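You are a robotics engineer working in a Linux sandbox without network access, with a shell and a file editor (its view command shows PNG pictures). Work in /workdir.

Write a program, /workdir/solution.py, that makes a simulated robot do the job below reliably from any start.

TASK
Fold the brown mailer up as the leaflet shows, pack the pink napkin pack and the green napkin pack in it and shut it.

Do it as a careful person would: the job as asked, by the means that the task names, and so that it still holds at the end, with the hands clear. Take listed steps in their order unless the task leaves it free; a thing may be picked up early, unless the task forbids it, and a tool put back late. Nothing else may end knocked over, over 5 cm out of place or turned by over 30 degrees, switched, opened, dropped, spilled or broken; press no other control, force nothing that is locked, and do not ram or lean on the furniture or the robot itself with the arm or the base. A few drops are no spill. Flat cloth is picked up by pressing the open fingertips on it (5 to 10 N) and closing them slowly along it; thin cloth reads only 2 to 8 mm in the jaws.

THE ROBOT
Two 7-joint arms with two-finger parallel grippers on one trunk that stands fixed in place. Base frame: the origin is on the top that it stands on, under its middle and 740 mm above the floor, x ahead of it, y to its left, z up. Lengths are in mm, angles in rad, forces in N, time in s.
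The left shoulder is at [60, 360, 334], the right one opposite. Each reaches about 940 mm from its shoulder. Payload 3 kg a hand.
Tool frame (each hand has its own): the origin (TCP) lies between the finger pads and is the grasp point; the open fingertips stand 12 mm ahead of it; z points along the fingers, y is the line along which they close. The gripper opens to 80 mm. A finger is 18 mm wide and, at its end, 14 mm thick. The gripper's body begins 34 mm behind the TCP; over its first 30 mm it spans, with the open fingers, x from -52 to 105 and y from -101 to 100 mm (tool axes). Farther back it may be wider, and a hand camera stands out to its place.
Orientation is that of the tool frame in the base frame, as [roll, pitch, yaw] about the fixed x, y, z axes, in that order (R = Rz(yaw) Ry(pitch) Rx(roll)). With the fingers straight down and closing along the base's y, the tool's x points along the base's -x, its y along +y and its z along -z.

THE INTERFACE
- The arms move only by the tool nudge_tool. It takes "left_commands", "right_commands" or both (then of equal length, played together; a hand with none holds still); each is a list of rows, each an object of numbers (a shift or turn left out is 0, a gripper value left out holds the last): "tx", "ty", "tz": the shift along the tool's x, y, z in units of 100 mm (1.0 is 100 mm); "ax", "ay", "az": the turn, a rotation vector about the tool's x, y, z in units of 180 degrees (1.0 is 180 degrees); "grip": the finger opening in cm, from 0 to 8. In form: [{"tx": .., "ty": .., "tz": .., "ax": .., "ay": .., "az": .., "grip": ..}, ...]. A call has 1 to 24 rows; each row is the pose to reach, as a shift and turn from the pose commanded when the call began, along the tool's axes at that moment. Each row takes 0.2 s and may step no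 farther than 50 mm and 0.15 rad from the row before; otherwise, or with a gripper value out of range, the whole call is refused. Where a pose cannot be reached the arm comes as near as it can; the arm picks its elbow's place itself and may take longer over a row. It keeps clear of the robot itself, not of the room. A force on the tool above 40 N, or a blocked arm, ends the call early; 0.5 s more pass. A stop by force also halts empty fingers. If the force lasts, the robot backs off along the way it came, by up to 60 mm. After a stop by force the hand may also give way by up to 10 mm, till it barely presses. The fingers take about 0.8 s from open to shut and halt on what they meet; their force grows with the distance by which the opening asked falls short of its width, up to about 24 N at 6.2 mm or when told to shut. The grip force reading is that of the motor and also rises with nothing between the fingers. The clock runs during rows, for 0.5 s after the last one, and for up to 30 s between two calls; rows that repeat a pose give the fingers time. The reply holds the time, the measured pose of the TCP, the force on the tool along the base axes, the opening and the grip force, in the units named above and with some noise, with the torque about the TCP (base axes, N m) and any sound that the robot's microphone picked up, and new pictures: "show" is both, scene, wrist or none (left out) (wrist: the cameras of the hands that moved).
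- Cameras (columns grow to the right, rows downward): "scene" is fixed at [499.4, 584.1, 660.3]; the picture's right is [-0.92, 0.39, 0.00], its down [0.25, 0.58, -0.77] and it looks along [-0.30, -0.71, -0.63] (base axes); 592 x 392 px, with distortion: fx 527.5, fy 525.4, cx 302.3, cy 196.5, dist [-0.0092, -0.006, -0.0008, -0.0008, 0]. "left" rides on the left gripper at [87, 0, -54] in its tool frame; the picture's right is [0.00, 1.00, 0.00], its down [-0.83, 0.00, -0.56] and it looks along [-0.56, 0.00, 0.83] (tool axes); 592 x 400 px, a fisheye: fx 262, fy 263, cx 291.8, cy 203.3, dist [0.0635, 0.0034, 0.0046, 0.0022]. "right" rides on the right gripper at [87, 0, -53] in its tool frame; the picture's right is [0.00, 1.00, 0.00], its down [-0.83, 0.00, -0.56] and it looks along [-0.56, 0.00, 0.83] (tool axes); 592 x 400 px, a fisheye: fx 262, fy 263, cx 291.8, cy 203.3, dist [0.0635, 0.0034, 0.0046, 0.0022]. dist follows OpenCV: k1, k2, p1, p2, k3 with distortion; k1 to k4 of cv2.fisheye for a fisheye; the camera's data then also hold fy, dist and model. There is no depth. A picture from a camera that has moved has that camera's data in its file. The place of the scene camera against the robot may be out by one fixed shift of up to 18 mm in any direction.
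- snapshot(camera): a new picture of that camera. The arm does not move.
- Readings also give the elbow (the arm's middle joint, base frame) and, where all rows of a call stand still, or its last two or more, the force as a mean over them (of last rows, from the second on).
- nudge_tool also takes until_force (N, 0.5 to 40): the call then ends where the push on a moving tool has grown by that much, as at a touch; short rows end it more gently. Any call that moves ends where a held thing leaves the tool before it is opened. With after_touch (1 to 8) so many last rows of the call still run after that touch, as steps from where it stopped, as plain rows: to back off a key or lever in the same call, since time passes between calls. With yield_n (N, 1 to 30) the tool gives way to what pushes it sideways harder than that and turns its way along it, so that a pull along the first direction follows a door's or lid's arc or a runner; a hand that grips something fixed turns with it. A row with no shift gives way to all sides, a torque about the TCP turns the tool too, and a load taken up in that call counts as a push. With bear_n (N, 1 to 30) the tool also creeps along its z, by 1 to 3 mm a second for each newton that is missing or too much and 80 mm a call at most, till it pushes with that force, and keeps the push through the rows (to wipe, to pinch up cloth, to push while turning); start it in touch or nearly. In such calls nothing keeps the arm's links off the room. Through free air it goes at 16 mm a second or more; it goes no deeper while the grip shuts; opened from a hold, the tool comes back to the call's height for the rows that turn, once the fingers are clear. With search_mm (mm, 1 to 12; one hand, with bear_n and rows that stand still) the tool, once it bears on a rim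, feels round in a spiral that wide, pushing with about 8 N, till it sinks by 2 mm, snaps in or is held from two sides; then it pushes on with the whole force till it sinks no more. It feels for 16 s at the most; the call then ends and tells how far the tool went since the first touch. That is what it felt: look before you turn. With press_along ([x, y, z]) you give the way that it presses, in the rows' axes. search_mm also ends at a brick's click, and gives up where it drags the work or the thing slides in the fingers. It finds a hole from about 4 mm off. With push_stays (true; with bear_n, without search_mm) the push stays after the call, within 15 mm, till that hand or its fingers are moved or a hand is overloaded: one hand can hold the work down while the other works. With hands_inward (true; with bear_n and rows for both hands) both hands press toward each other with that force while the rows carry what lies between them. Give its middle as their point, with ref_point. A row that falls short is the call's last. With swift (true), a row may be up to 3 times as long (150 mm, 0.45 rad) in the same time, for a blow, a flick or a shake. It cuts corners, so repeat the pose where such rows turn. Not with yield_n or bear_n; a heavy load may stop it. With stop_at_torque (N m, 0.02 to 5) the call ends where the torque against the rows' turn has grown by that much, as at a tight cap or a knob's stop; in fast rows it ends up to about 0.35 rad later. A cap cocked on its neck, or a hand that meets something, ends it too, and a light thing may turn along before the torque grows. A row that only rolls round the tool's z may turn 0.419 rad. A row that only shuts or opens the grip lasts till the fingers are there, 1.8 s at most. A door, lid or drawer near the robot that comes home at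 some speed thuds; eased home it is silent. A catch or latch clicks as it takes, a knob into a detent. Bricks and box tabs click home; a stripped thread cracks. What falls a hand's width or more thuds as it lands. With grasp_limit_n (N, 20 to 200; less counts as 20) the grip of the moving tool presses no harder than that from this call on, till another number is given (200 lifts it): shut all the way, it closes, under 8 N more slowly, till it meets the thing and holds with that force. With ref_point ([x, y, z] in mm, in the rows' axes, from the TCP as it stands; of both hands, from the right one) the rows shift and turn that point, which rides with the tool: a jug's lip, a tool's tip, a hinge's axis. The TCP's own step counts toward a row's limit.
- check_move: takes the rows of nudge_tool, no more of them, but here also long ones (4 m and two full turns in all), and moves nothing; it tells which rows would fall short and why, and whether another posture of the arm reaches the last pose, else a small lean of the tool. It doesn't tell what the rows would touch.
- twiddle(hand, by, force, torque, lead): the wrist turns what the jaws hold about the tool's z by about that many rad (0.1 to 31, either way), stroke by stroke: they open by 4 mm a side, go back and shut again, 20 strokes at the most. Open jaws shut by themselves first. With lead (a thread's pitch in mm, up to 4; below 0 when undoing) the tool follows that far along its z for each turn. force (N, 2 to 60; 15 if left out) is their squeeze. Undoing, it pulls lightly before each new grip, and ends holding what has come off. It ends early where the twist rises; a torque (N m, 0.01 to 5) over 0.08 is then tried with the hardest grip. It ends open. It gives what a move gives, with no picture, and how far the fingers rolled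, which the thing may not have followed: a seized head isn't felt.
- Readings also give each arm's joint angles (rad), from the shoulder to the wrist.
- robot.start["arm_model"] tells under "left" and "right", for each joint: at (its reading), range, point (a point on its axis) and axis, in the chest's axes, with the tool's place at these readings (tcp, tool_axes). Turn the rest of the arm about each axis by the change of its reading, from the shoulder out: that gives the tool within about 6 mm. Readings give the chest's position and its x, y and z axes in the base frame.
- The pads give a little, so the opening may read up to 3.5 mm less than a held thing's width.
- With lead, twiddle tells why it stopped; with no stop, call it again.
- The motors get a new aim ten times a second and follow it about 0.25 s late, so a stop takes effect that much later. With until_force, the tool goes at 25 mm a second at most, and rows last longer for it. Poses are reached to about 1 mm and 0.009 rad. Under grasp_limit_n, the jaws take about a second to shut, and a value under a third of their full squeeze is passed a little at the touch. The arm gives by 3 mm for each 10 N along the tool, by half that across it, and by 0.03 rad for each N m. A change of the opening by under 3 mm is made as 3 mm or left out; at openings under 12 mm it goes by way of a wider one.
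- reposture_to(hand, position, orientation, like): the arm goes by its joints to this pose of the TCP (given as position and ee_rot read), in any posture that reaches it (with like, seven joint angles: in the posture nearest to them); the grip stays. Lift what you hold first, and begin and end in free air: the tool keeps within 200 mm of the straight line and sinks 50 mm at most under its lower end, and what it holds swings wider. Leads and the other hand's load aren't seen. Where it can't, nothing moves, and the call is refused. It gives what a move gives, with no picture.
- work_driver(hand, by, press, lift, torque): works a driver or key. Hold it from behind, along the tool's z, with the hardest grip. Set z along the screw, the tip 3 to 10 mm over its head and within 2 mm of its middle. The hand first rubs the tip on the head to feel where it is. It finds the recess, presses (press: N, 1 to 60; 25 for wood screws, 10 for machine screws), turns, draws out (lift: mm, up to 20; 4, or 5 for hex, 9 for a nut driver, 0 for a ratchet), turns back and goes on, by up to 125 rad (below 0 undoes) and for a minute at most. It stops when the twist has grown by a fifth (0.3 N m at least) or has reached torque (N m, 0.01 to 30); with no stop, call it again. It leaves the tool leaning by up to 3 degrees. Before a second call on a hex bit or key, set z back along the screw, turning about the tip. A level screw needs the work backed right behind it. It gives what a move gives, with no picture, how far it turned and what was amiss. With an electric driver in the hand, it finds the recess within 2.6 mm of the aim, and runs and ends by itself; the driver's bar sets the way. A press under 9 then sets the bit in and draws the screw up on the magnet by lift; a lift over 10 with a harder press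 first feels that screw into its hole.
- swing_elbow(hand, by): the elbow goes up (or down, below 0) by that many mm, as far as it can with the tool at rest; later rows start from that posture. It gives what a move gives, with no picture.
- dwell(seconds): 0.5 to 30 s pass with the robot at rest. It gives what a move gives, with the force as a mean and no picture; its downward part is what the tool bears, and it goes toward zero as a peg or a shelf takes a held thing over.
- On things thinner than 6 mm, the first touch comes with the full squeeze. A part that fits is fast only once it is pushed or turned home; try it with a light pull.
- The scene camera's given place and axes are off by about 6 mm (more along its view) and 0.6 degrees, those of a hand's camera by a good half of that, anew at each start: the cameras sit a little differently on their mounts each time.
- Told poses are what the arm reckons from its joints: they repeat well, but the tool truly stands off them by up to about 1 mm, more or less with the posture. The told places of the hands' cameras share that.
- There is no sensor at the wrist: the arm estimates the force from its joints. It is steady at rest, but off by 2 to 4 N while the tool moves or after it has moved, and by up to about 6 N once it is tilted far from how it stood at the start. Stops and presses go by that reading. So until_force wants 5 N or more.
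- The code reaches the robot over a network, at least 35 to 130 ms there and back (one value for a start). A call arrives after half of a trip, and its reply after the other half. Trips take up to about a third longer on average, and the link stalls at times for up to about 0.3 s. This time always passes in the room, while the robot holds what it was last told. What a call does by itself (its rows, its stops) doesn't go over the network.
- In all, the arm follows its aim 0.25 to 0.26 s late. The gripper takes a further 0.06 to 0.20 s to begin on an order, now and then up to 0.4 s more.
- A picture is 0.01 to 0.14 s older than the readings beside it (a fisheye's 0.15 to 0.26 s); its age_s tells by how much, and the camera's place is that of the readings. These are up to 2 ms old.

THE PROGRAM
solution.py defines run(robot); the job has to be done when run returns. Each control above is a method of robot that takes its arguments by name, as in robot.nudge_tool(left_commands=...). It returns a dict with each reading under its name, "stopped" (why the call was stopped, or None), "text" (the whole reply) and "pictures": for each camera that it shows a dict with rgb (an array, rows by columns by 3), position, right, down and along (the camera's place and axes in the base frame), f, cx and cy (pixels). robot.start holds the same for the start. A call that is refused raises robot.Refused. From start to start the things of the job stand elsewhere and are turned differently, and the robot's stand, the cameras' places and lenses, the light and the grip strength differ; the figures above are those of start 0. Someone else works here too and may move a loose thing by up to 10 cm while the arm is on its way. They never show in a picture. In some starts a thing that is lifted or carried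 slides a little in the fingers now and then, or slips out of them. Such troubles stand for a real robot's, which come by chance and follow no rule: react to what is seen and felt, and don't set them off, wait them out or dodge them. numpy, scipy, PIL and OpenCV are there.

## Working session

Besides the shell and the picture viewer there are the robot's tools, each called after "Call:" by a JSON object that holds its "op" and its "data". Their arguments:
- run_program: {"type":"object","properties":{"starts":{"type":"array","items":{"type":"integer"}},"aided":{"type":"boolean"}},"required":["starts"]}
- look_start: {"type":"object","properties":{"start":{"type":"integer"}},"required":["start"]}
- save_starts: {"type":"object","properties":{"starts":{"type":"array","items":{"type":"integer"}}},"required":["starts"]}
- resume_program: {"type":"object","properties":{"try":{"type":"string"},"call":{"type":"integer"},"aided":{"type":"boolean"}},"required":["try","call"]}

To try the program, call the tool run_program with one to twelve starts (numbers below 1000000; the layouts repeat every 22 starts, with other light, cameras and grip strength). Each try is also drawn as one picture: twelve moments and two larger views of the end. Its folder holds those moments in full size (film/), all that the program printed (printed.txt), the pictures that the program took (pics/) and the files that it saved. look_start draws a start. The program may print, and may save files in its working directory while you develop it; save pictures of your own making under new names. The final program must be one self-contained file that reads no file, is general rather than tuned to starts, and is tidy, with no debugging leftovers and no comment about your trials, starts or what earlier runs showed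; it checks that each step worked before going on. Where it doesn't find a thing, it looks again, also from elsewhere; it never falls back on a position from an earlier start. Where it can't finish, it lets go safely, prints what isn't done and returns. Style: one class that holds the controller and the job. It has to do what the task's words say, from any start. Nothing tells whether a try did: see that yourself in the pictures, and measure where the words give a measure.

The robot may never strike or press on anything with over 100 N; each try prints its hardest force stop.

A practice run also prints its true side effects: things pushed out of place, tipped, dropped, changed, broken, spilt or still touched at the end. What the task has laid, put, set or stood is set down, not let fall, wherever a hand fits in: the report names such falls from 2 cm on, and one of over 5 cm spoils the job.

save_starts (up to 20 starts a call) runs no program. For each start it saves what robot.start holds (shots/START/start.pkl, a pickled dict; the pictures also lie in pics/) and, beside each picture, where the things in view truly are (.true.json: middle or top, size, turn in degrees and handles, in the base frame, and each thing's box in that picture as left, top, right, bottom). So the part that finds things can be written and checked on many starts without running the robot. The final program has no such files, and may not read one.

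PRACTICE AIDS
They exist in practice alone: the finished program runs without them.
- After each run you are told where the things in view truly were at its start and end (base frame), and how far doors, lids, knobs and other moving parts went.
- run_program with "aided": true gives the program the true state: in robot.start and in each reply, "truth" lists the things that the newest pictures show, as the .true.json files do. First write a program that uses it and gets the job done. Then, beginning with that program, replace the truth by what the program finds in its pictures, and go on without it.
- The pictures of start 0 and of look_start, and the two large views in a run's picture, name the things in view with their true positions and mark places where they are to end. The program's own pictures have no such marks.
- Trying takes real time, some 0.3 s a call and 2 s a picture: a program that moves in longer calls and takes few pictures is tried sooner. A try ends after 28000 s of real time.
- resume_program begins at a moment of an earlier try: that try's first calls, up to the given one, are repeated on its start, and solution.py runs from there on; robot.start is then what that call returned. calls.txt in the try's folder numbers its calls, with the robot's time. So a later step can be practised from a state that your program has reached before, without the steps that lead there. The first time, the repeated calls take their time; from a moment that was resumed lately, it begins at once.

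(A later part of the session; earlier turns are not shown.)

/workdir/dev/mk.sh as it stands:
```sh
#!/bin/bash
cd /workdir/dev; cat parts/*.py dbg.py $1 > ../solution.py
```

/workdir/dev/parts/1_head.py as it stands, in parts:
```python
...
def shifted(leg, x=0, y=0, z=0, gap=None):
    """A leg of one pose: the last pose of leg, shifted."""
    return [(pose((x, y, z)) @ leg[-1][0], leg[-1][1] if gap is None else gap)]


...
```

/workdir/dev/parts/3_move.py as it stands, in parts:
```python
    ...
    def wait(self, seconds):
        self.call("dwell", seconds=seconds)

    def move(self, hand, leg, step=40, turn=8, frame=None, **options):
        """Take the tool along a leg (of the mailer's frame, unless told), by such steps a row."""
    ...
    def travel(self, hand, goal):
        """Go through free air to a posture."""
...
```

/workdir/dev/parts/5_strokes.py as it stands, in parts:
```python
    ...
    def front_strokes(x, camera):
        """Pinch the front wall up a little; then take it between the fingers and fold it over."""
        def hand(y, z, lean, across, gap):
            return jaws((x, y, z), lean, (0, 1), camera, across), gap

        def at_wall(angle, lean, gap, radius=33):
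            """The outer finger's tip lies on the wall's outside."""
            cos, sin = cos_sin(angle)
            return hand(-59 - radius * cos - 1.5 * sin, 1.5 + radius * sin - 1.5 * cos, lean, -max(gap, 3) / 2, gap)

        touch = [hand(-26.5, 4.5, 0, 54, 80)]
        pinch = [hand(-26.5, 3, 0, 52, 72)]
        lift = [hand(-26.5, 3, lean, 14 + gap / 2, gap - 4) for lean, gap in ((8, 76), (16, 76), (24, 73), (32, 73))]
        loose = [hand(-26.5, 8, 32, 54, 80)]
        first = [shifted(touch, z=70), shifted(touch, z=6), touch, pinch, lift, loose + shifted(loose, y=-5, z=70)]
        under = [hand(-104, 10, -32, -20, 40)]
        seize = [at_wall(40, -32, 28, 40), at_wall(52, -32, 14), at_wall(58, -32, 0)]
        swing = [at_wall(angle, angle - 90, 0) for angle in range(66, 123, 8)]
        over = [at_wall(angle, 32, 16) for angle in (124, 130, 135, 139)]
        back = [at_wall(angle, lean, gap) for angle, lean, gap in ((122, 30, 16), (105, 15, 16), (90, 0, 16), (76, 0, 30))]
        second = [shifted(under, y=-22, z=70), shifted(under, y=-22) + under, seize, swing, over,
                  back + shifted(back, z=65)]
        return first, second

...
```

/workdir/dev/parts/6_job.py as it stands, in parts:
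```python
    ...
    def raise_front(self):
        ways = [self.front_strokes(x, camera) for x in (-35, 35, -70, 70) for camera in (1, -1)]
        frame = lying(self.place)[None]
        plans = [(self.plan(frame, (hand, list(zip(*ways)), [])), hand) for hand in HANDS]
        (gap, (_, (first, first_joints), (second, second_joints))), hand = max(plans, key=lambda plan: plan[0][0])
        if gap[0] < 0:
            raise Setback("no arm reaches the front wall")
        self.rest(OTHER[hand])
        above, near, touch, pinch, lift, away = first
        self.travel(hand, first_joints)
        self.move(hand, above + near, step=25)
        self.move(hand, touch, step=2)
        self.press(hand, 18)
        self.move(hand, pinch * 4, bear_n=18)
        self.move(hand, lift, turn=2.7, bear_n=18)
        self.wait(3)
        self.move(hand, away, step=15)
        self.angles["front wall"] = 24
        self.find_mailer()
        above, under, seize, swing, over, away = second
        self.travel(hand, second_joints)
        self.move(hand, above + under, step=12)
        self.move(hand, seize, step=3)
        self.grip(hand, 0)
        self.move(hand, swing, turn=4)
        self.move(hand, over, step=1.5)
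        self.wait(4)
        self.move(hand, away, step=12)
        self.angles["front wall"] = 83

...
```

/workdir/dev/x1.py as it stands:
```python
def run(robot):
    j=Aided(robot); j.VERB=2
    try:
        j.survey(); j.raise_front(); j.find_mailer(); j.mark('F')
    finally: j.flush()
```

View /workdir/start0/pics/000_scene.png

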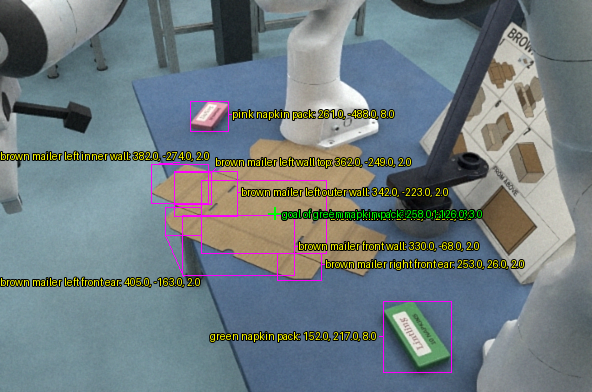

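```bash
cd /workdir/dev; ./mk.sh x1.py; python3 mock.py 18 2>&1 | tail -30; cat e2.py e3.py | head -70
```

```text
3 raise_front M+0+0+0  |l F0,0,0 w80.0 {}
4 touch M+0+0+0  |l F0,0,0 w80.0 {}
5 press M+0+0+0  |l F0,-1,18 w79.9 {base|left_f: 8.9}
6 raise_front M+0+3+0  |l F0,-2,16 w72.2 {front wall|left_f: 0.9, base|left_f: 8.3}
7 lift M+0+2+0  |l F-0,4,18 w68.3 {base|left_f: 9.4, front wall|left_f: 0.5}
9 away M+0+3+0  |l F0,0,0 w80.0 {}
11 raise_front M+0+0+0  |l F-0,-1,1 w40.0 {}
12 seize M+1+6-1  |l F0,0,0 w-0.6 {}
13 grip M+1+6-1  |l F0,0,0 w-0.9 {}
14 swing M+1+6-1  |l F0,0,0 w-0.1 {}
15 over M+1+6-1  |l F0,0,0 w16.0 {}
17 away M+1+6-1  |l F0,0,0 w30.0 {}
== F: call 17 t41 cpu8
real 7.387274265289307
def camframe(along,xhint):
    # tool frame whose camera looks along `along`
    C=frame(along,xhint)
    return C@rotv([0,np.radians(34.1),0])
def run(robot):
    b=Bot(robot)
    def look(h,c,along,xh):
        R=camframe(along,xh); p=np.array(c,float)-R@[87,0,-54]
        b.go(h,p,R); rep=b.go(h,p,R,show='wrist'); b.state(h); return rep
    b.go('right',[450,-450,315])
    look('left',[290,-32,330],[0,0,-1],[-1,-0.5,0])
    look('left',[290,80,200],[0,0,-1],[-1,-0.5,0])
    look('left',[290,-140,200],[0,0,-1],[-1,-0.5,0])
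    look('left',[200,0,230],[-0.35,0,-1],[-1,-0.9,0])
    look('left',[400,150,330],[0,0,-1],[-1,-0.9,0])
    b.go('left',[500,200,300],frame([0,0,-1],[-1,0,0]))
    b.go('right',[500,-150,250],frame([0,0,-1],[-1,0,0]))
    look('left',[500,150,280],[0,-1,0],[0,0,-1])
    look('left',[500,60,280],[0,-1,0],[0,0,-1])
    b.go('right',[500,-150,250],frame([0,0,-1],[0,1,0]))
    look('left',[500,60,280],[0,-1,0],[0,0,-1])
    b.go('right',[500,-150,250],frame([0,0,-1],[0,-1,0]),grip=0) if False else None
    b.go('right',[500,-150,250],frame([0,0,-1],[-1,0,0]),grip=0)
    b.go('right',[500,-100,250],frame([0,0,-1],[0,-1,0]),grip=0)
    look('left',[500,40,280],[0,-1,0],[0,0,-1])
def run(robot):
    b=Bot(robot); b.setM(); P=b.P
    L,R='left','right'
    b.play({L:b.line(b.cmd[L],P([195,0,120],(-.4,0,-1),(-1,0,0)),grip=0),R:b.line(b.cmd[R],P([-30,-135,100]),grip=0)},show='both')
    b.state(L); b.state(R)
    b.to(L,P([195,0,15],(-.4,0,-1),(-1,0,0)))
    b.to(L,P([195,0,2],(-.4,0,-1),(-1,0,0)),step=3); b.rep('hold',L)
    b.to(R,P([-30,-135,8]));
    for z in (2,1,0,-1,-2):
        b.to(R,P([-30,-135,z])); b.rep('down',R)
    b.to(R,P([-30,-135,0]),show='both')
    for y in (-129,-127,-126,-125,-124):
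        b.to(R,P([-30,y,0])); b.rep('in',R)
    def arc(t,r=56.5,under=0):
        t=np.radians(t); return P([-30,-59-r*np.cos(t)-8.8,r*np.sin(t)-under])
    for t in (5,10,15,20,30):
        b.to(R,arc(t),step=3); b.rep('arc %d'%t,R)
    b.to(R,arc(30),show='both')
    b.to(R,P([-30,-140,30])); b.rep('rel',R)
    b.take(robot.dwell(seconds=3)); b.rep('rel',R)
    b.to(R,P([-30,-140,5])); b.to(R,P([-30,-140,0]));
    b.to(R,P([-30,-124,0]),step=4); b.rep('in',R)
    for t in (10,20,30,40,50,60):
        b.to(R,arc(t,under=t/10),step=3); b.rep('arc %d'%t,R)
    b.to(R,P([-30,-140,40]),show='both'); b.rep('rel',R)
```

```bash
cd /workdir/runs; for r in 006 007 009 010 011; do echo "== $r"; head -c 1500 ${r}_start18/printed.txt | cut -c1-170; done; ls 006_start18
```

```text
== 006
 left t 3.5 p [287.1 167.1 131.3] err [0.2 0.1 0.2] rerr 0.2 F [0.2, 0.6, -1.1] w 0.0 q [0.225, -0.346, 0.576, 3.033, 1.321, 0.48, 1.077]
 right t 3.5 p [405.9 -71.1 112.3] err [0.3 0.2 0.3] rerr 0.2 F [-0.3, -0.4, -0.8] w 0.0 q [0.293, 0.161, 0.38, 2.562, -0.138, 0.436, 0.866]
hold t6 M [0. 0. 2.] 86.0 0  | l [195.4  -0.5   6.5] F [-0.1  0.8 18.4]
down t8 M [0. 0. 2.] 86.0 0  | r [ -29.5 -134.7    2.6] F [0.  0.8 0.2]
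down t9 M [0. 0. 2.] 86.0 0  | r [ -29.7 -134.7    1.5] F [0.7 0.8 0.2]
down t10 M [0. 0. 2.] 86.0 0  | r [ -29.6 -134.8    1. ] F [-1.4  3.5  5. ]
down t11 M [0. 0. 2.] 86.0 0  | r [ -29.7 -134.9    0.8] F [-0.2  2.1  2.9]
down t12 M [0. 0. 2.] 86.0 0  | r [ -29.7 -134.8    0.8] F [-0.8  3.1  5.7]
in t14 M [0. 0. 2.] 86.0 0  | r [ -30.2 -130.     1. ] F [-2.4 -3.6  3.4]
in t14 M [0. 0. 2.] 86.0 0  | r [ -30.1 -127.7    0.8] F [-0.7 -2.1  1.6]
in t15 M [0. 0. 2.] 86.0 0  | r [ -30.  -127.4    0.8] F [-0.8 -2.4  2.2]
in t16 M [0. 0. 2.] 86.0 0  | r [ -30.1 -126.7    0.8] F [-1.3 -5.2  1. ]
in t17 M [-0.1  1.   2. ] 86.0 0  | r [ -30.2 -126.1    0.9] F [-1.9 -6.3  1.8]
arc 5 t18 M [-0.2  3.   4. ] 85.0 1 fw=1 | r [ -30.  -123.7    4.4] F [ 0.5 -2.4 -2.5]
arc 10 t19 M [-0.2  3.   2. ] 85.0 0 fw=1 | r [ -29.3 -123.6   10.1] F [ 0.6  0.1 -1.1]
arc 15 t20 M [-0.2  3.   2. ] 85.0 0 fw=1 | r [ -29.8 -122.1   14.9] F [ 0.9  1.5 -4. ]
arc 20 t21 M [-0.2  3.   2. ] 85.0 0 fw=1 | r [ -29.4 -121.1   19.5] F [ 0.1  0.2 -3.1]
arc 30 t23 M [-0.2  3.   2. ] 85.0 0 fw=1 | r [ -2
== 007
 right t 5.4 p [469.9 -76.2 162.1] err [-0.5 -0.3  0.1] rerr 0.1 F [-1.6, -0.9, -2.0] w 0.0 q [0.351, 0.136, 0.251, 2.4, -0.059, 0.613, -2.426]
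STOP stopped in row 5 (left hand): the force on the tool passed its limit at 50 N (the readings are from after the stop) (hand on the other arm); the commanded pose is no
 left t 6.9 p [495.1  89.2 237.3] err [0. 0. 0.] rerr 0.0 F [1.4, 0.3, -0.1] w 80.1 q [0.38, 0.014, 0.162, 2.323, 0.08, 0.789, 0.564]
STOP stopped in row 4 (left hand): the force on the tool passed its limit at 50 N (the readings are from after the stop) (hand on the other arm); the commanded pose is no
STOP stopped in row 21 (right hand): the force on the tool passed its limit at 40 N (the readings are from after the stop) (hand on the other arm); the commanded pose is 
hold t13 M [0. 0. 2.] 86.0 0  | l [ 115.9 -165.7  178.8] F [ 1.2 -1.1 -0.4]
 left t 13.2 p [446.5  74.4 190.6] err [0. 0. 0.] rerr 0.0 F [1.2, 1.1, -0.4] w 80.1 q [0.408, -0.005, 0.208, 2.517, 0.321, 0.546, 0.501]
STOP stopped in row 8 (right hand): the force on the tool passed its limit at 40 N (the readings are from after the stop); the commanded pose is now the measured one
STOP stopped in row 11 (right hand): the force on the tool passed its limit at 40 N (the readings are from after the stop); the commanded pose is now the measured one
 right t 18.4 p [405.8 -71.7  12.9] err [0. 0. 0.] rerr 0.0 F [-0.1, -1.4, -0.6] w 0.0 q [0.412, 0.466, 0.
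== 009
 left t 3.6 p [252.8  34.3 111.9] err [ 0.2 -0.3 -0.1] rerr 0.2 F [0.9 1.  0. ] w 80.1 q [0.583, -0.007, 0.454, 2.793, 0.009, 0.358, 0.96]
hold t10 M [0. 0. 2.] 86.0 0  | l [65.  24.1  3.2] F [ 6.4  2.7 23.5]
 left t 9.8 p [253.5  34.5  15.2] err [ 0.9 -0.1  6.2] rerr 0.0 F [-2.2  6.6 23.5] w 79.8 q [0.815, 0.367, 0.103, 2.709, -0.497, 0.077, 1.339]
 right t 15.4 p [ 466.8 -126.   162.5] err [-0.1 -0.2  0.5] rerr 0.1 F [ 0.4 -0.5  0.6] w 0.0 q [0.356, 0.061, 0.166, 2.498, -0.019, 0.585, -2.536]
 right t 20.1 p [ 402.3 -121.4   13.7] err [ 0.2 -0.2  0. ] rerr 0.2 F [-2.7  0.4 -1.4] w 0.0 q [0.487, 0.408, 0.073, 2.608, -0.222, 0.131, -2.295]
in t22 M [0. 0. 2.] 86.0 0  | r [ -79.3 -128.7    2. ] F [-0.7 -0.8  0.6]
in t23 M [0. 0. 2.] 86.0 0  | r [ -79.4 -127.3    2. ] F [ 0.3 -0.5  0.6]
in t24 M [0. 0. 2.] 86.0 0  | r [ -79.4 -127.3    2.1] F [-0.1 -2.8  0.4]
in t24 M [-1.  -0.1  2. ] 86.0 0 fw=0 | r [ -80.3 -126.5    2.7] F [ 0.5 -4.2 -1.7]
arc 5 t26 M [-1.  -0.1  2. ] 86.0 0 fw=4 | r [ -80.4 -126.     6.8] F [-1.3 -5.4 -1.5]
arc 10 t27 M [-1.  -0.1  2. ] 86.0 0  | r [ -80.1 -124.4   11.9] F [-0.7  1.8 -1.4]
arc 15 t28 M [-1.  -0.1  2. ] 86.0 0  | r [ -79.8 -123.    15.7] F [ 0.6  0.7 -3.2]
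arc 20 t29 M [-1.  -0.1  2. ] 86.0 0  | r [ -80.  -120.8   20.2] F [ 0.8 -0.  -2.6]
arc 25 t30 M [-1.  -0.1  2. ] 86.0 0  | r [ -79.7 -119.7   24.4] F [-0.9  1.1 -2.8]
arc 30 t32 M [-1.  -0.1  2. ] 86.0 0  | r [ -80.1 -117.1   28.3] F [ 0.3  0.5 -2.4]
arc 35 t33 M [-1.  -0.1  2. ] 86.0 0  |
== 010
 left t 3.6 p [252.3  34.7 111.8] err [-0.3  0.1 -0.2] rerr 0.3 F [0.9 1.2 0.2] w 80.1 q [0.585, -0.009, 0.454, 2.794, 0.01, 0.36, 0.962]
hold t10 M [0. 0. 2.] 86.0 0  | l [64.5 24.5  3.4] F [ 5.8  1.5 22.5]
 left t 9.9 p [253.1  34.1  15.4] err [ 0.5 -0.5  6.4] rerr 0.1 F [-1.1  5.9 22.5] w 79.8 q [0.819, 0.367, 0.101, 2.709, -0.496, 0.075, 1.34]
 right t 15.4 p [ 467.2 -125.6  162.7] err [0.3 0.2 0.7] rerr 0.0 F [ 0.3 -0.7  0.6] w 0.0 q [0.356, 0.061, 0.166, 2.498, -0.019, 0.585, -2.536]
 right t 21.6 p [ 399.4 -121.1   12.9] err [ 0.3 -0.1  0.6] rerr 0.2 F [-1.2 -0.7  2.3] w 0.0 q [0.496, 0.408, 0.07, 2.615, -0.222, 0.122, -2.288]
in t23 M [0. 0. 2.] 86.0 0  | r [ -79.9 -127.3    0.9] F [ 0.4 -3.3  0.4]
in t24 M [-1.  -0.1  2. ] 86.0 0  | r [ -80.3 -126.8    1.2] F [-2.  -6.5  0. ]
in t25 M [-1.  -0.1  2. ] 86.0 0  | r [ -80.8 -126.3    1. ] F [-4.5 -8.   1.7]
arc 3 t26 M [-1.1  0.9  2. ] 85.0 0 fw=2 | r [ -79.9 -125.5    3.9] F [-0.6 -4.6 -3. ]
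arc 6 t27 M [-1.1  0.9  2. ] 85.0 0 fw=4 | r [ -79.8 -125.4    6.3] F [-0.6 -4.2 -3.2]
arc 9 t28 M [-1.1  0.9  2. ] 85.0 0 fw=6 | r [ -79.9 -124.8    8.5] F [-0.7 -4.3 -3.4]
arc 12 t29 M [-1.1  0.9  2. ] 85.0 0  | r [ -79.1 -122.6   11.7] F [-0.8 -0.4 -1. ]
arc 15 t30 M [-1.1  0.9  2. ] 85.0 0  | r [ -80.  -121.9   14.5] F [ 0.9 -0.2 -2. ]
arc 20 t31 M [-1.1  0.9  2. ] 85.0 0  | r [ -80.1 -120.5   18.5] F [-1.4  1.8 -0.3]
arc 25 t32 M [-1.1  0.9  2. ] 85.0 0  | r [ -79.6 -118.5   22.6] F [ 0.8  0.7 -2.6]
arc 30 t34 M [-1.1  0.9  2.
== 011
 right t 6.2 p [361.5 -78.8  23.5] err [ 0.  -0.5  0.5] rerr 0.2 F [-0.7 -1.5  2.8] w 75.9 q [0.539, 0.375, 0.136, 2.628, -0.342, 0.148, -0.494]
down t10 M [0. 0. 2.] 86.0 0  | r [-39.9 -91.7   2.3] F [-2.7  4.2 14.7]
STOP stopped in row 2 (right hand): the force on the tool passed its limit at 40 N (the readings are from after the stop); the commanded pose is now the measured one
squeeze t12 M [-0.1  1.   2. ] 86.0 0  | r [-39.3 -88.9   2.7] F [-0.9  1.   3.9]
65.3 0.1
arc 5 t13 M [0. 0. 2.] 86.0 0 fw=3 | r [-38.9 -87.7   4.4] F [-1.9 -4.9 12.2]
59.8 3.8
arc 10 t14 M [-0.1  1.   2. ] 86.0 0 fw=0 | r [-39.  -85.9   6.7] F [ 0.7 -1.1 11. ]
57.7 0.1
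STOP stopped in row 2 (right hand): the force on the tool passed its limit at 40 N (the readings are from after the stop); the commanded pose is now the measured one
arc 20 t15 M [-0.1  1.   2. ] 86.0 0 fw=0 | r [-39.3 -84.5   7.1] F [-0.2 -0.7  1.3]
53.6 0.0
arc 30 t17 M [0. 0. 2.] 86.0 0 fw=0 | r [-39.5 -81.6  16.3] F [-3.6  2.   8.7]
49.1 0.0
arc 45 t19 M [0. 0. 2.] 86.0 0 fw=0 | r [-39.2 -77.5  23. ] F [-1.6 -2.8  8.9]
48.6 0.1
STOP stopped in row 2 (right hand): the force on the tool passed its limit at 40 N (the readings are from after the stop); the commanded pose is now the measured one
rel t20 M [1.6 5.1 2. ] 86.0 0 fw=1 low=1 | r [-38.4 -77.8  27.9] F [0.5 3.2 5.5]
rel t24 M [1.7 4.1 2. ] 86.0 0 fw=1 low=0 | r [-38.9 -78.5  25.1] F [-0.7  3.8  3.4]
rel t25 M [0.5 7.1 2. ] 85.0 0 fw=1 | r [-40.4 -91.6  59.5] F [ 0.1  0.4 -1
calls.txt
film
film.png
pics
printed.txt
solution.py
```

```bash
cd /workdir/runs; for r in 012 013 014 015; do echo "== $r"; grep -v '^ left\|^ right' ${r}_start18/printed.txt | cut -c1-130 | head -34; done; cd ../dev; cat e6.py e7.py
```

```text
== 012
hold t13 M [0. 0. 2.] 86.0 0  | l [39.4 24.1  3.6] F [ 0.5 -1.7 11.4]
STOP stopped in row 2 (left hand): the force on the tool passed its limit at 40 N (the readings are from after the stop); the comm
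drag t14 M [ 0.1 -2.   2. ] 86.0 0  | l [39.3 22.1  3.8] F [ 0.2 -0.5  0.1]
STOP stopped in row 4 (left hand): the force on the tool passed its limit at 40 N (the readings are from after the stop); the comm
drag t15 M [ -1.8 -17.2   2. ] 85.0 0  | l [ 39.3 -10.1   3.8] F [ 0.4 -1.4 -0.7]
hold t23 M [0. 0. 2.] 85.0 0  | l [65.1 25.7  3.4] F [ 5.2  2.9 16.5]
STOP stopped in row 8 (right hand): the force on the tool passed its limit at 40 N (the readings are from after the stop); the com
STOP stopped in row 4 (right hand): the force on the tool passed its limit at 50 N (the readings are from after the stop); the com
under t28 M [0. 0. 2.] 85.0 0  | r [ -80.5 -169.6    0.6] F [ 2.1 -2.4  1.7]
STOP stopped in row 4 (right hand): the force on the tool passed its limit at 54 N (the readings are from after the stop); the com
arc 5 t31 M [0. 0. 2.] 85.0 0  | r [ -80.8 -169.5    0.9] F [ 2.4 -1.5  1.6]
STOP stopped in row 4 (right hand): the force on the tool passed its limit at 58 N (the readings are from after the stop); the com
rel t33 M [0. 0. 2.] 85.0 0  | r [ -81.2 -168.7    1.6] F [ 2.2 -3.1  0.4]
STOP stopped in row 5 (right hand): the force on the tool passed its limit at 54 N (the readings are from after the stop); the com
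arc 10 t36 M [0. 0. 2.] 85.0 0  | r [ -81.6 -168.8    1.7] F [ 3.2 -4.7  1.2]
STOP stopped in row 4 (right hand): the force on the tool passed its limit at 52 N (the readings are from after the stop); the com
rel t38 M [0. 0. 2.] 85.0 0  | r [ -82.2 -167.3    3.7] F [ 0.8 -1.4  0.3]
STOP stopped in row 4 (right hand): the force on the tool passed its limit at 55 N (the readings are from after the stop); the com
arc 20 t41 M [0. 0. 2.] 85.0 0  | r [ -82.2 -167.1    3.9] F [ 2.4 -2.4  2.6]
STOP stopped in row 4 (right hand): the force on the tool passed its limit at 40 N (the readings are from after the stop); the com
rel t44 M [0. 0. 2.] 85.0 0  | r [ -81.3 -146.3    7.4] F [-0.7  1.9  3.9]
STOP stopped in row 4 (right hand): the force on the tool passed its limit at 40 N (the readings are from after the stop); the com
arc 30 t46 M [0. 0. 2.] 85.0 0  | r [ -81.5 -146.1    7.4] F [ 0.   1.1 -0.5]
STOP stopped in row 9 (right hand): the force on the tool passed its limit at 43 N (the readings are from after the stop); the com
rel t49 M [ 0.1 -1.   2. ] 85.0 0  | r [ -78.9 -109.    10.8] F [-1.1  0.1  5.2]
STOP stopped in row 3 (right hand): the force on the tool passed its limit at 48 N (the readings are from after the stop); the com
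arc 45 t52 M [ 0.1 -1.   2. ] 85.0 0  | r [ -78.8 -109.2   10.8] F [-2.9  1.   2.2]
STOP stopped in row 8 (right hand): the force on the tool passed its limit at 62 N (the readings are from after the stop); the com
rel t55 M [ 0.1 -1.   2. ] 85.0 0  | r [ -79.3 -108.3   10.8] F [0.  1.9 5.7]
arc 60 t59 M [ 0.1 -1.   2. ] 86.0 0  | r [-79.6 -86.   31.8] F [-0.6 -0.6 -0.7]
rel t62 M [ 0.3 -3.   2. ] 86.0 0  | r [ -79.3 -110.4    8.2] F [-0.6  9.  21.9]
arc 75 t65 M [ 0.3 -3.   2. ] 86.0 0  | r [-80.4 -72.1  37. ] F [-0.7 -0.5 -2.1]
rel t68 M [ 0.3 -4.   2. ] 86.0 0  | r [ -79.1 -110.5    8.3] F [-1.3  9.5 22.9]
arc 90 t72 M [ 0.3 -4.   2. ] 86.0 0  | r [-79.8 -57.3  39.6] F [ 0.9 -1.2  0.3]
== 013
hold t13 M [0. 0. 2.] 86.0 0  | l [-0.6 44.6  3.6] F [0.5 0.6 9.3]
STOP stopped in row 14 (left hand): the force on the tool passed its limit at 40 N (the readings are from after the stop); the com
drag 1 t16 M [-1.4 -8.1  2. ] 86.0 0  | l [-0.3 32.7  3.8] F [2.1 0.  1.9]
STOP stopped in row 7 (left hand): the force on the tool passed its limit at 40 N (the readings are from after the stop); the comm
drag 2 t20 M [ -2.  -14.2   2. ] 86.0 0  | l [ 0.4 23.8  3.7] F [ 1.1 -0.2  1. ]
STOP stopped in row 4 (left hand): the force on the tool passed its limit at 40 N (the readings are from after the stop); the comm
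drag 3 t23 M [ -2.8 -17.2   2. ] 86.0 0  | l [-1.  17.9  3.8] F [ 1.9 -1.5  0. ]
STOP stopped in row 6 (left hand): the force on the tool passed its limit at 40 N (the readings are from after the stop); the comm
drag 4 t26 M [ -3.2 -26.3   2. ] 86.0 0  | l [0.4 2.4 3.9] F [ 1.4 -0.7  1.4]
STOP stopped in row 9 (left hand): the force on the tool passed its limit at 40 N (the readings are from after the stop); the comm
drag 2 t30 M [ -5.7 -33.5   2. ] 86.0 0  | l [-0.9 -9.7  3.9] F [ 1.  -0.2  1. ]
drag 2 t34 M [ -6.8 -46.6   2. ] 86.0 0  | l [ -0.8 -28.5   3.6] F [ 2.7  3.1 11.6]
STOP stopped in row 7 (left hand): the force on the tool passed its limit at 40 N (the readings are from after the stop); the comm
drag 2 t36 M [ -7.3 -53.6   2. ] 86.0 0  | l [ -0.7 -38.8   3.6] F [ 0.4 -0.8  1.4]
STOP stopped in row 10 (left hand): the force on the tool passed its limit at 40 N (the readings are from after the stop); the com
drag 2 t40 M [ -7.6 -62.7   2. ] 85.0 0  | l [ -0.3 -51.6   3.7] F [ 1.  -0.3  1.3]
STOP stopped in row 3 (left hand): the force on the tool passed its limit at 40 N (the readings are from after the stop); the comm
drag 2 t42 M [ -7.6 -63.7   2. ] 85.0 0  | l [ -1.4 -54.2   3.5] F [0.5 0.  0.9]
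[336. -44.   0.]
== 014
hold t48 M [0. 0. 2.] 85.0 0  | l [-0.4 45.   3.6] F [1.2 1.3 3.9]
drag 2 t51 M [-1.3 -8.1  2. ] 86.0 0  | l [-0.4 25.1  3.7] F [ 0.9 -1.3  2.9]
drag 4 t53 M [ -2.3 -19.3   2. ] 86.0 0  | l [-0.4 -4.9  3.7] F [-1.1  1.1  2.7]
drag 6 t55 M [ -2.5 -28.3   2. ] 86.0 0  | l [  0.1 -35.3   3.7] F [2.1 0.3 3.8]
drag 2 t58 M [ -3.8 -36.5   2. ] 86.0 0  | l [ -0.6 -55.5   3.7] F [ 1.7 -0.3  2.6]
drag 2 t60 M [ -4.  -45.5   2. ] 86.0 0  | l [ -0.5 -75.1   4. ] F [0.6 1.9 4.7]
drag 2 t62 M [ -4.5 -51.6   2. ] 86.0 0  | l [ -0.2 -88.2   3.8] F [-0.4 -0.5  3.3]
drag 2 t64 M [ -5.2 -55.7   2. ] 86.0 0  | l [ -0.6 -94.7   3.7] F [0.4 1.  3.8]
[391. -54.   0.]
hold t69 M [0. 0. 2.] 86.0 0  | l [64.2 24.5  3.6] F [ 3.9  2.1 11.6]
under t75 M [0. 0. 2.] 86.0 0  | r [ -79.7 -111.8  -22.5] F [-1.   0.4  0.1]
arc 5 t78 M [0. 0. 2.] 86.0 0 fw=6 | r [ -79.8 -113.6   -7.3] F [-0.2 -0.  -1.5]
rel t81 M [0. 0. 2.] 86.0 0 fw=1 | r [ -79.9 -112.6  -17.1] F [0.5 1.4 1.8]
arc 10 t84 M [0. 0. 2.] 86.0 1 bw=1 fw=9 | r [ -79.9 -112.6   -2.6] F [ 0.1  0.8 -6.1]
rel t86 M [0. 0. 2.] 86.0 0 fw=1 | r [ -79.7 -113.5  -17. ] F [-0.   0.4  0.1]
arc 20 t89 M [-0.1  1.   4. ] 85.0 2 bw=2 fw=13 | r [ -80.5 -110.6    7.5] F [-2.7 -2.  -6.2]
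rel t92 M [0. 0. 2.] 85.0 0 fw=1 | r [ -79.4 -112.8  -17.4] F [-0.4  1.4 -0.1]
arc 30 t96 M [-0.1  1.   3. ] 85.0 2 bw=2 fw=25 | r [ -80.1 -106.    17.2] F [-1.7 -1.6 -5.2]
rel t99 M [-0.1  1.   2. ] 85.0 0 fw=10 | r [ -80.  -112.9  -17.4] F [0.7 1.6 0.8]
arc 45 t104 M [-0.1  1.   3. ] 85.0 2 bw=2 fw=41 | r [-80.2 -96.5  29.1] F [-1.2 -3.7 -3.1]
rel t107 M [-0.1  1.   2. ] 85.0 0 fw=19 | r [ -79.2 -113.2  -17. ] F [-0.3  2.7  0.3]
arc 60 t113 M [-1.3  3.9  2. ] 84.0 0 bw=0 fw=57 | r [-80.9 -84.3  34. ] F [-1.8 -5.9 -2.7]
rel t116 M [-1.2  2.9  2. ] 84.0 0 fw=28 | r [ -79.9 -109.3    4.9] F [-0.6  2.1  0.9]
arc 75 t119 M [-1.3  4.9  2. ] 83.0 0 fw=74 | r [-80.9 -70.6  39.8] F [-1.2 -4.4 -3.5]
rel t123 M [-1.3  3.9  2. ] 83.0 0 fw=38 | r [ -79.8 -108.9    4.6] F [1.2 1.6 0.7]
arc 90 t127 M [-1.5  6.9  2. ] 82.0 0 fw=89 | r [-80.9 -55.9  41.9] F [-3.  -2.9 -2.3]
rel t130 M [-1.4  5.9  2. ] 82.0 0 fw=46 | r [ -79.7 -109.1    5.2] F [-0.5  1.9  1.6]
arc 100 t135 M [-1.9 12.9  2. ] 79.0 0 fw=91 | r [-80.9 -45.5  41.8] F [-2.8 -3.5  2.2]
rel t138 M [-1.9 12.9  2. ] 79.0 0 fw=49 | r [ -79.5 -108.7    4.7] F [-1.5  2.3  1.8]
arc 110 t143 M [-1.9 12.9  2. ] 79.0 0 fw=102 | r [-79.3 -37.   39.8] F [ 0.4 -5.2  3.9]
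rel t147 M [-1.9 12.9  2. ] 79.0 0 fw=54 | r [ -80.1 -108.7    5. ] F [-0.5  2.   0.3]
rel t158 M [-1.9 12.9  2. ] 79.0 0 fw=54 | r [ -80.  -120.2    8.8] F [0.6 2.9 0.3]
rel t169 M [-1.9 12.9  2. ] 79.0 0 fw=54 | r [ -80.  -120.2    8.8] F [0.6 2.9 0.3]
== 015
hold t113 M [0. 0. 2.] 85.0 0 fw=19 rwt=1 | l [105.4  35.5   3.4] F [ 7.1  6.6 29.2]
top 120 t117 M [-1.1  0.9  2. ] 84.0 0 fw=117 rbe=1 rlw=1 rwt=1 | r [-70.4 -40.4  44.5] F [-2.1 -4.6 -0.5]
rel t119 M [-1.1  0.9  2. ] 84.0 0 fw=59 rbe=1 rlw=1 rwt=1 | r [-70.8 -93.9  33.9] F [-1.   2.5  0. ]
top 120 t121 M [-1.1  0.9  2. ] 84.0 0 fw=118 rbe=1 rlw=1 rwt=1 | r [-70.6 -40.2  44.1] F [ 0.5 -5.6 -1.9]
rel t124 M [-1.1  0.9  2. ] 84.0 0 fw=62 rbe=1 rlw=1 rwt=1 | r [-70.5 -94.1  34.2] F [-0.7  1.6  0.2]
top 120 t141 M [-1.1  0.9  2. ] 84.0 0 fw=118 rbe=1 rlw=1 rwt=1 | r [-70.7 -39.5  43.9] F [-0.8 -3.9  0.7]
rel t144 M [-1.1  0.9  2. ] 84.0 0 fw=70 rbe=1 rlw=1 rwt=1 | r [-70.8 -94.   34.2] F [-0.4  2.7  0.5]
top 140 t147 M [-2.1  0.8  2. ] 84.0 0 fw=137 lfe=-4 rbe=1 rfe=-4 rwt=1 | r [-70.1 -26.3  35.2] F [ 1.  -4.4  2.7]
rel t151 M [-2.1  0.8  2. ] 84.0 0 fw=75 lfe=-1 rbe=1 rfe=-1 rlw=1 rwt=1 | r [-70.6 -94.2  33.9] F [0.3 3.3 0.6]
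top 155 t155 M [-2.1  0.8  2. ] 84.0 0 fw=145 lfe=-21 rbe=1 rfe=-21 rwt=1 | r [-70.3 -21.5  29.8] F [-0.  -5.4 14.5]
rel t158 M [-2.1  0.8  2. ] 84.0 0 fw=80 lfe=-10 rbe=1 rfe=-10 rlw=1 rwt=1 | r [-70.5 -93.8  33.7] F [-0.5  2.  -0.6]
top 165 t162 M [-2.1  0.8  2. ] 84.0 0 fw=151 lfe=-41 rbe=1 rfe=-41 rwt=1 | r [-70.2 -19.   25.1] F [-2.7 -4.9 22.5]
rel t165 M [-2.1  0.8  2. ] 84.0 0 fw=84 lfe=-26 rbe=1 rfe=-26 rlw=1 rwt=1 | r [-70.6 -93.9  34. ] F [-0.9  1.5  2.4]
top 172 t169 M [-2.1  0.8  2. ] 84.0 0 fw=157 lfe=-60 rbe=1 rfe=-65 rwt=1 | r [-69.8 -16.8  20.9] F [-3.1 -2.  23.8]
rel t173 M [-2.1  0.8  2. ] 84.0 0 fw=88 lfe=-29 rbe=1 rfe=-31 rlw=1 rwt=1 | r [-70.9 -94.   34.3] F [1.8 3.6 1. ]
top 178 t177 M [-2.1  0.8  2. ] 84.0 0 fw=158 lfe=-60 rbe=1 rfe=-68 rwt=1 | r [-69.9 -16.5  20.2] F [-2.8  1.1 36.6]
rel t180 M [-2.1  0.8  2. ] 84.0 0 fw=91 lfe=-31 rbe=1 rfe=-34 rlw=1 rwt=1 | r [-70.4 -93.8  34.2] F [-0.4  1.9 -0.1]
rel t201 M [-2.1  0.8  2. ] 84.0 0 fw=91 lfe=-31 rbe=1 rfe=-34 rlw=1 rwt=1 | r [-70.4 -93.8  34.4] F [-0.2  1.6  0.1]
def run(robot):
    b=Bot(robot); b.setM(); P=b.P
    L,R='left','right'
    RX=(0,-1,0); X=-80
    b.to(R,P([X,-330,150],x=RX,g=0))
    b.to(L,P([40,25,150])); b.to(L,P([40,25,9]),step=20); b.to(L,P([40,25,0]),step=1,show='both'); b.rep('hold',L)
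    b.to(L,P([40,-30,0]),step=8); b.rep('drag',L)
    b.to(L,P([40,-90,0]),step=15); b.rep('drag',L)
    b.to(L,P([40,-90,12]),step=5); b.setM(); b.to(L,P([65,25,9])); b.to(L,P([65,25,-1]),step=1); b.rep('hold',L)
    def arc(t,r=57,under=0,lean=0):
        t=np.radians(t); l=np.radians(lean)
        z=np.array([0,np.sin(l),-np.cos(l)]); n=np.array([0,np.cos(l),np.sin(l)])
        return P(np.array([X,-59-r*np.cos(t),1.7+r*np.sin(t)])-8.8*n+z*under,z,RX)
    def F(tag):
        b.take(robot.dwell(seconds=.5)); b.rep(tag,R)
    b.to(R,arc(-10,r=90,lean=55,under=12));b.to(R,arc(-10,r=59,lean=55,under=12),step=10,show='both'); F('under')
    for top in (5,10,20,30,45):
        b.path(R,[arc(t,r=59,under=12,lean=55) for t in np.linspace(0,top,3)],step=8); F('arc %d'%top)
        b.path(R,[arc(t,r=59,under=12,lean=55) for t in np.linspace(top,-5,3)],step=10); F('rel')
    b.to(R,arc(20,r=70,under=10,lean=45),step=10)
    for top in (60,75,90,100,110):
        b.path(R,[arc(t,r=57,under=15,lean=35) for t in np.linspace(30,top,5)],step=12,show='scene' if top==110 else None); F('arc %d'%top)
        b.path(R,[arc(t,r=58,under=15,lean=35) for t in np.linspace(top,20,5)],step=12); F('rel')
    b.to(R,arc(20,r=70,under=15,lean=30),show='both')
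    b.take(robot.dwell(seconds=10)); b.rep('rel',R)
    b.take(robot.dwell(seconds=10)); b.rep('rel',R)
def run(robot):
    b=Bot(robot); b.setM(); P=b.P
    L,R='left','right'
    def F(tag,h=R):
        b.take(robot.dwell(seconds=.5)); b.rep(tag,h)
    RX=(0,-1,0); X=-80
    b.to(R,P([X,-330,150],x=RX,g=0))
    b.to(L,P([0,45,150])); b.to(L,P([0,45,9]),step=20); b.to(L,P([0,45,0.5]),step=1,show='scene'); b.rep('hold',L)
    y=45
    for st,n in ((1,15),(2,20),(3,30),(4,30),(2,20),(2,20),(2,20),(2,20),(2,20)):
        n=min(n,392-b.truth['brown mailer']['centre'][0])
        if n<3: break
        y-=n; r=b.to(L,P([0,y,0.5]),step=st); b.rep('drag %d'%st,L)
        if r['stopped']:
            y=b.tip(L)[1]; b.to(L,P([0,y,0.5]),step=1)
    b.to(L,P([0,y,12]),step=5,show='scene'); b.setM(); print(b.Mo)
    if b.Mo[0]<380: return
    b.to(L,P([65,25,9])); b.to(L,P([65,25,-1]),step=1); b.rep('hold',L)
    def arc(t,r=57,under=0,lean=0):
        t=np.radians(t); l=np.radians(lean)
        z=np.array([0,np.sin(l),-np.cos(l)]); n=np.array([0,np.cos(l),np.sin(l)])
        return P(np.array([X,-59-r*np.cos(t),1.7+r*np.sin(t)])-8.8*n+z*under,z,RX)
    b.to(R,arc(-10,r=90,lean=55,under=12));r=b.to(R,arc(-10,r=59,lean=55,under=12),step=4,show='both'); F('under')
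    if r['stopped']: return
    for top in (5,10,20,30,45):
        b.path(R,[arc(t,r=59,under=12,lean=55) for t in np.linspace(0,top,3)],step=4); F('arc %d'%top)
        b.path(R,[arc(t,r=59,under=12,lean=55) for t in np.linspace(top,-5,3)],step=8); F('rel')
    b.path(R,[arc(t,r=59,under=12,lean=55) for t in np.linspace(0,30,3)],step=4)
    for top in (60,75,90,100,110):
        b.path(R,[arc(t,r=57,under=15,lean=45) for t in np.linspace(30,top,5)],step=8,show='scene' if top==110 else None); F('arc %d'%top)
        b.path(R,[arc(t,r=58,under=15,lean=45) for t in np.linspace(top,20,5)],step=12); F('rel')
    b.to(R,arc(20,r=70,under=15,lean=45),show='both')
    b.take(robot.dwell(seconds=10)); b.rep('rel',R)
    b.take(robot.dwell(seconds=10)); b.rep('rel',R)
```

```bash
cd /workdir/dev; python3 - <<'E'
import re
p='parts/5_strokes.py'; s=open(p).read()
old=s[s.index("        touch = [hand(-26.5"):s.index("        under = [hand(-104")]
new='''        def corner(y, z, lean, gap=52):
            """The far corner of the inner finger, about which the hand tips."""
            return hand(y, z, lean, 40, gap)

        down = [corner(-58, 5.6, -4)]
        meet = [corner(-49, 5.6, -4)]
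        press = [corner(-49, 3.5, -2.3), corner(-49, -4.5, -0.5)]
        pinch = [corner(-48.5, -4.5, -0.5, 48)]
        lift = [corner(-48.5, -4.5 + lean / 24, lean, 48) for lean in (6, 12, 18, 24, 30, 36, 40)]
        loose = [corner(-50, 7, 36, 70)]
        first = [shifted(down, z=70), shifted(down, z=6), down + meet, press, pinch, lift,
                 loose + shifted(loose, y=-5, z=70)]
'''
s=s.replace(old,new); open(p,'w').write(s)
p='parts/6_job.py'; s=open(p).read()
old=s[s.index("        above, near, touch, pinch, lift, away = first"):s.index("        self.wait(3)\n        self.move(hand, away, step=15)\n        self.angles[\"front wall\"] = 24")]
new='''        above, near, meet, press, pinch, lift, away = first
        self.travel(hand, first_joints)
        self.move(hand, above + near, step=25)
        self.move(hand, meet, step=1.5)
        self.move(hand, press, step=1.5)
        self.move(hand, pinch * 5)
        for aim in lift:
            self.move(hand, [aim], turn=2)
'''
s=s.replace(old,new); open(p,'w').write(s)
E
./mk.sh x1.py; python3 mock.py 18 2>&1 | tail -30
```

```text
3 raise_front M+0+0+0  |l F0,0,0 w52.0 {}
4 meet M+0+3-0  |l F0,-0,0 w52.0 {front wall|left_f: 0.4}
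5 press M+0+3-0  |l F0,-0,23 w52.0 e7 {front wall|left_f: 9.6, base|left_f: 1.8}
6 raise_front M+0+3-0  |l F-0,-5,23 w50.5 e7 {base|left_f: 1.2, front wall|left_f: 13.0}
7 raise_front M+0+3-0 fw=6 |l F-0,-8,21 w50.2 e6 {base|left_f: 10.8, front wall|left_f: 10.7}
8 raise_front M+0+3-0 fw=12 |l F0,-8,20 w49.8 e6 {base|left_f: 10.9, front wall|left_f: 6.7}
9 raise_front M+0+4-0 fw=19 |l F0,-8,20 w49.3 e5 {base|left_f: 10.9, front wall|left_f: 6.3}
10 raise_front M+0+4-0 fw=25 |l F0,-8,20 w48.8 e5 {base|left_f: 10.3, front wall|left_f: 5.8}
11 raise_front M+0+4-0 fw=6 |l F0,-2,17 w46.7 e5 {base|left_f: 9.0}
12 raise_front M+0+4-0  |l F0,-2,17 w46.6 e4 {base|left_f: 8.7}
13 raise_front M+0+4-0  |l F0,-4,16 w46.7 e4 {base|left_f: 8.4, base|left_palm: 2.4}
15 away M+0+7-0  |l F0,0,0 w70.0 {base|left_f: 2.5}
17 raise_front M+1+10-0  |l F0,-0,0 w40.0 {front wall|left_f: 0.3}
18 seize M+1+19-2  |l F0,0,0 w-0.6 {}
19 grip M+1+19-2  |l F0,0,0 w-0.9 {}
20 swing M+1+19-2  |l F0,0,0 w-0.1 {}
21 over M+1+19-2  |l F0,0,0 w16.0 {}
23 away M+1+19-2  |l F0,0,0 w30.0 {}
== F: call 23 t49 cpu9
real 8.463237524032593
```

```bash
cd /workdir/dev; sed -i 's/for lean in (6, 12, 18, 24, 30, 36, 40)/for lean in (6, 12, 18, 24, 29, 33)/; s/loose = \[corner(-50, 7, 36, 70)\]/loose = [corner(-50, 7, 30, 70)]/' parts/5_strokes.py; ./mk.sh x1.py
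```

```text
(no output)
```

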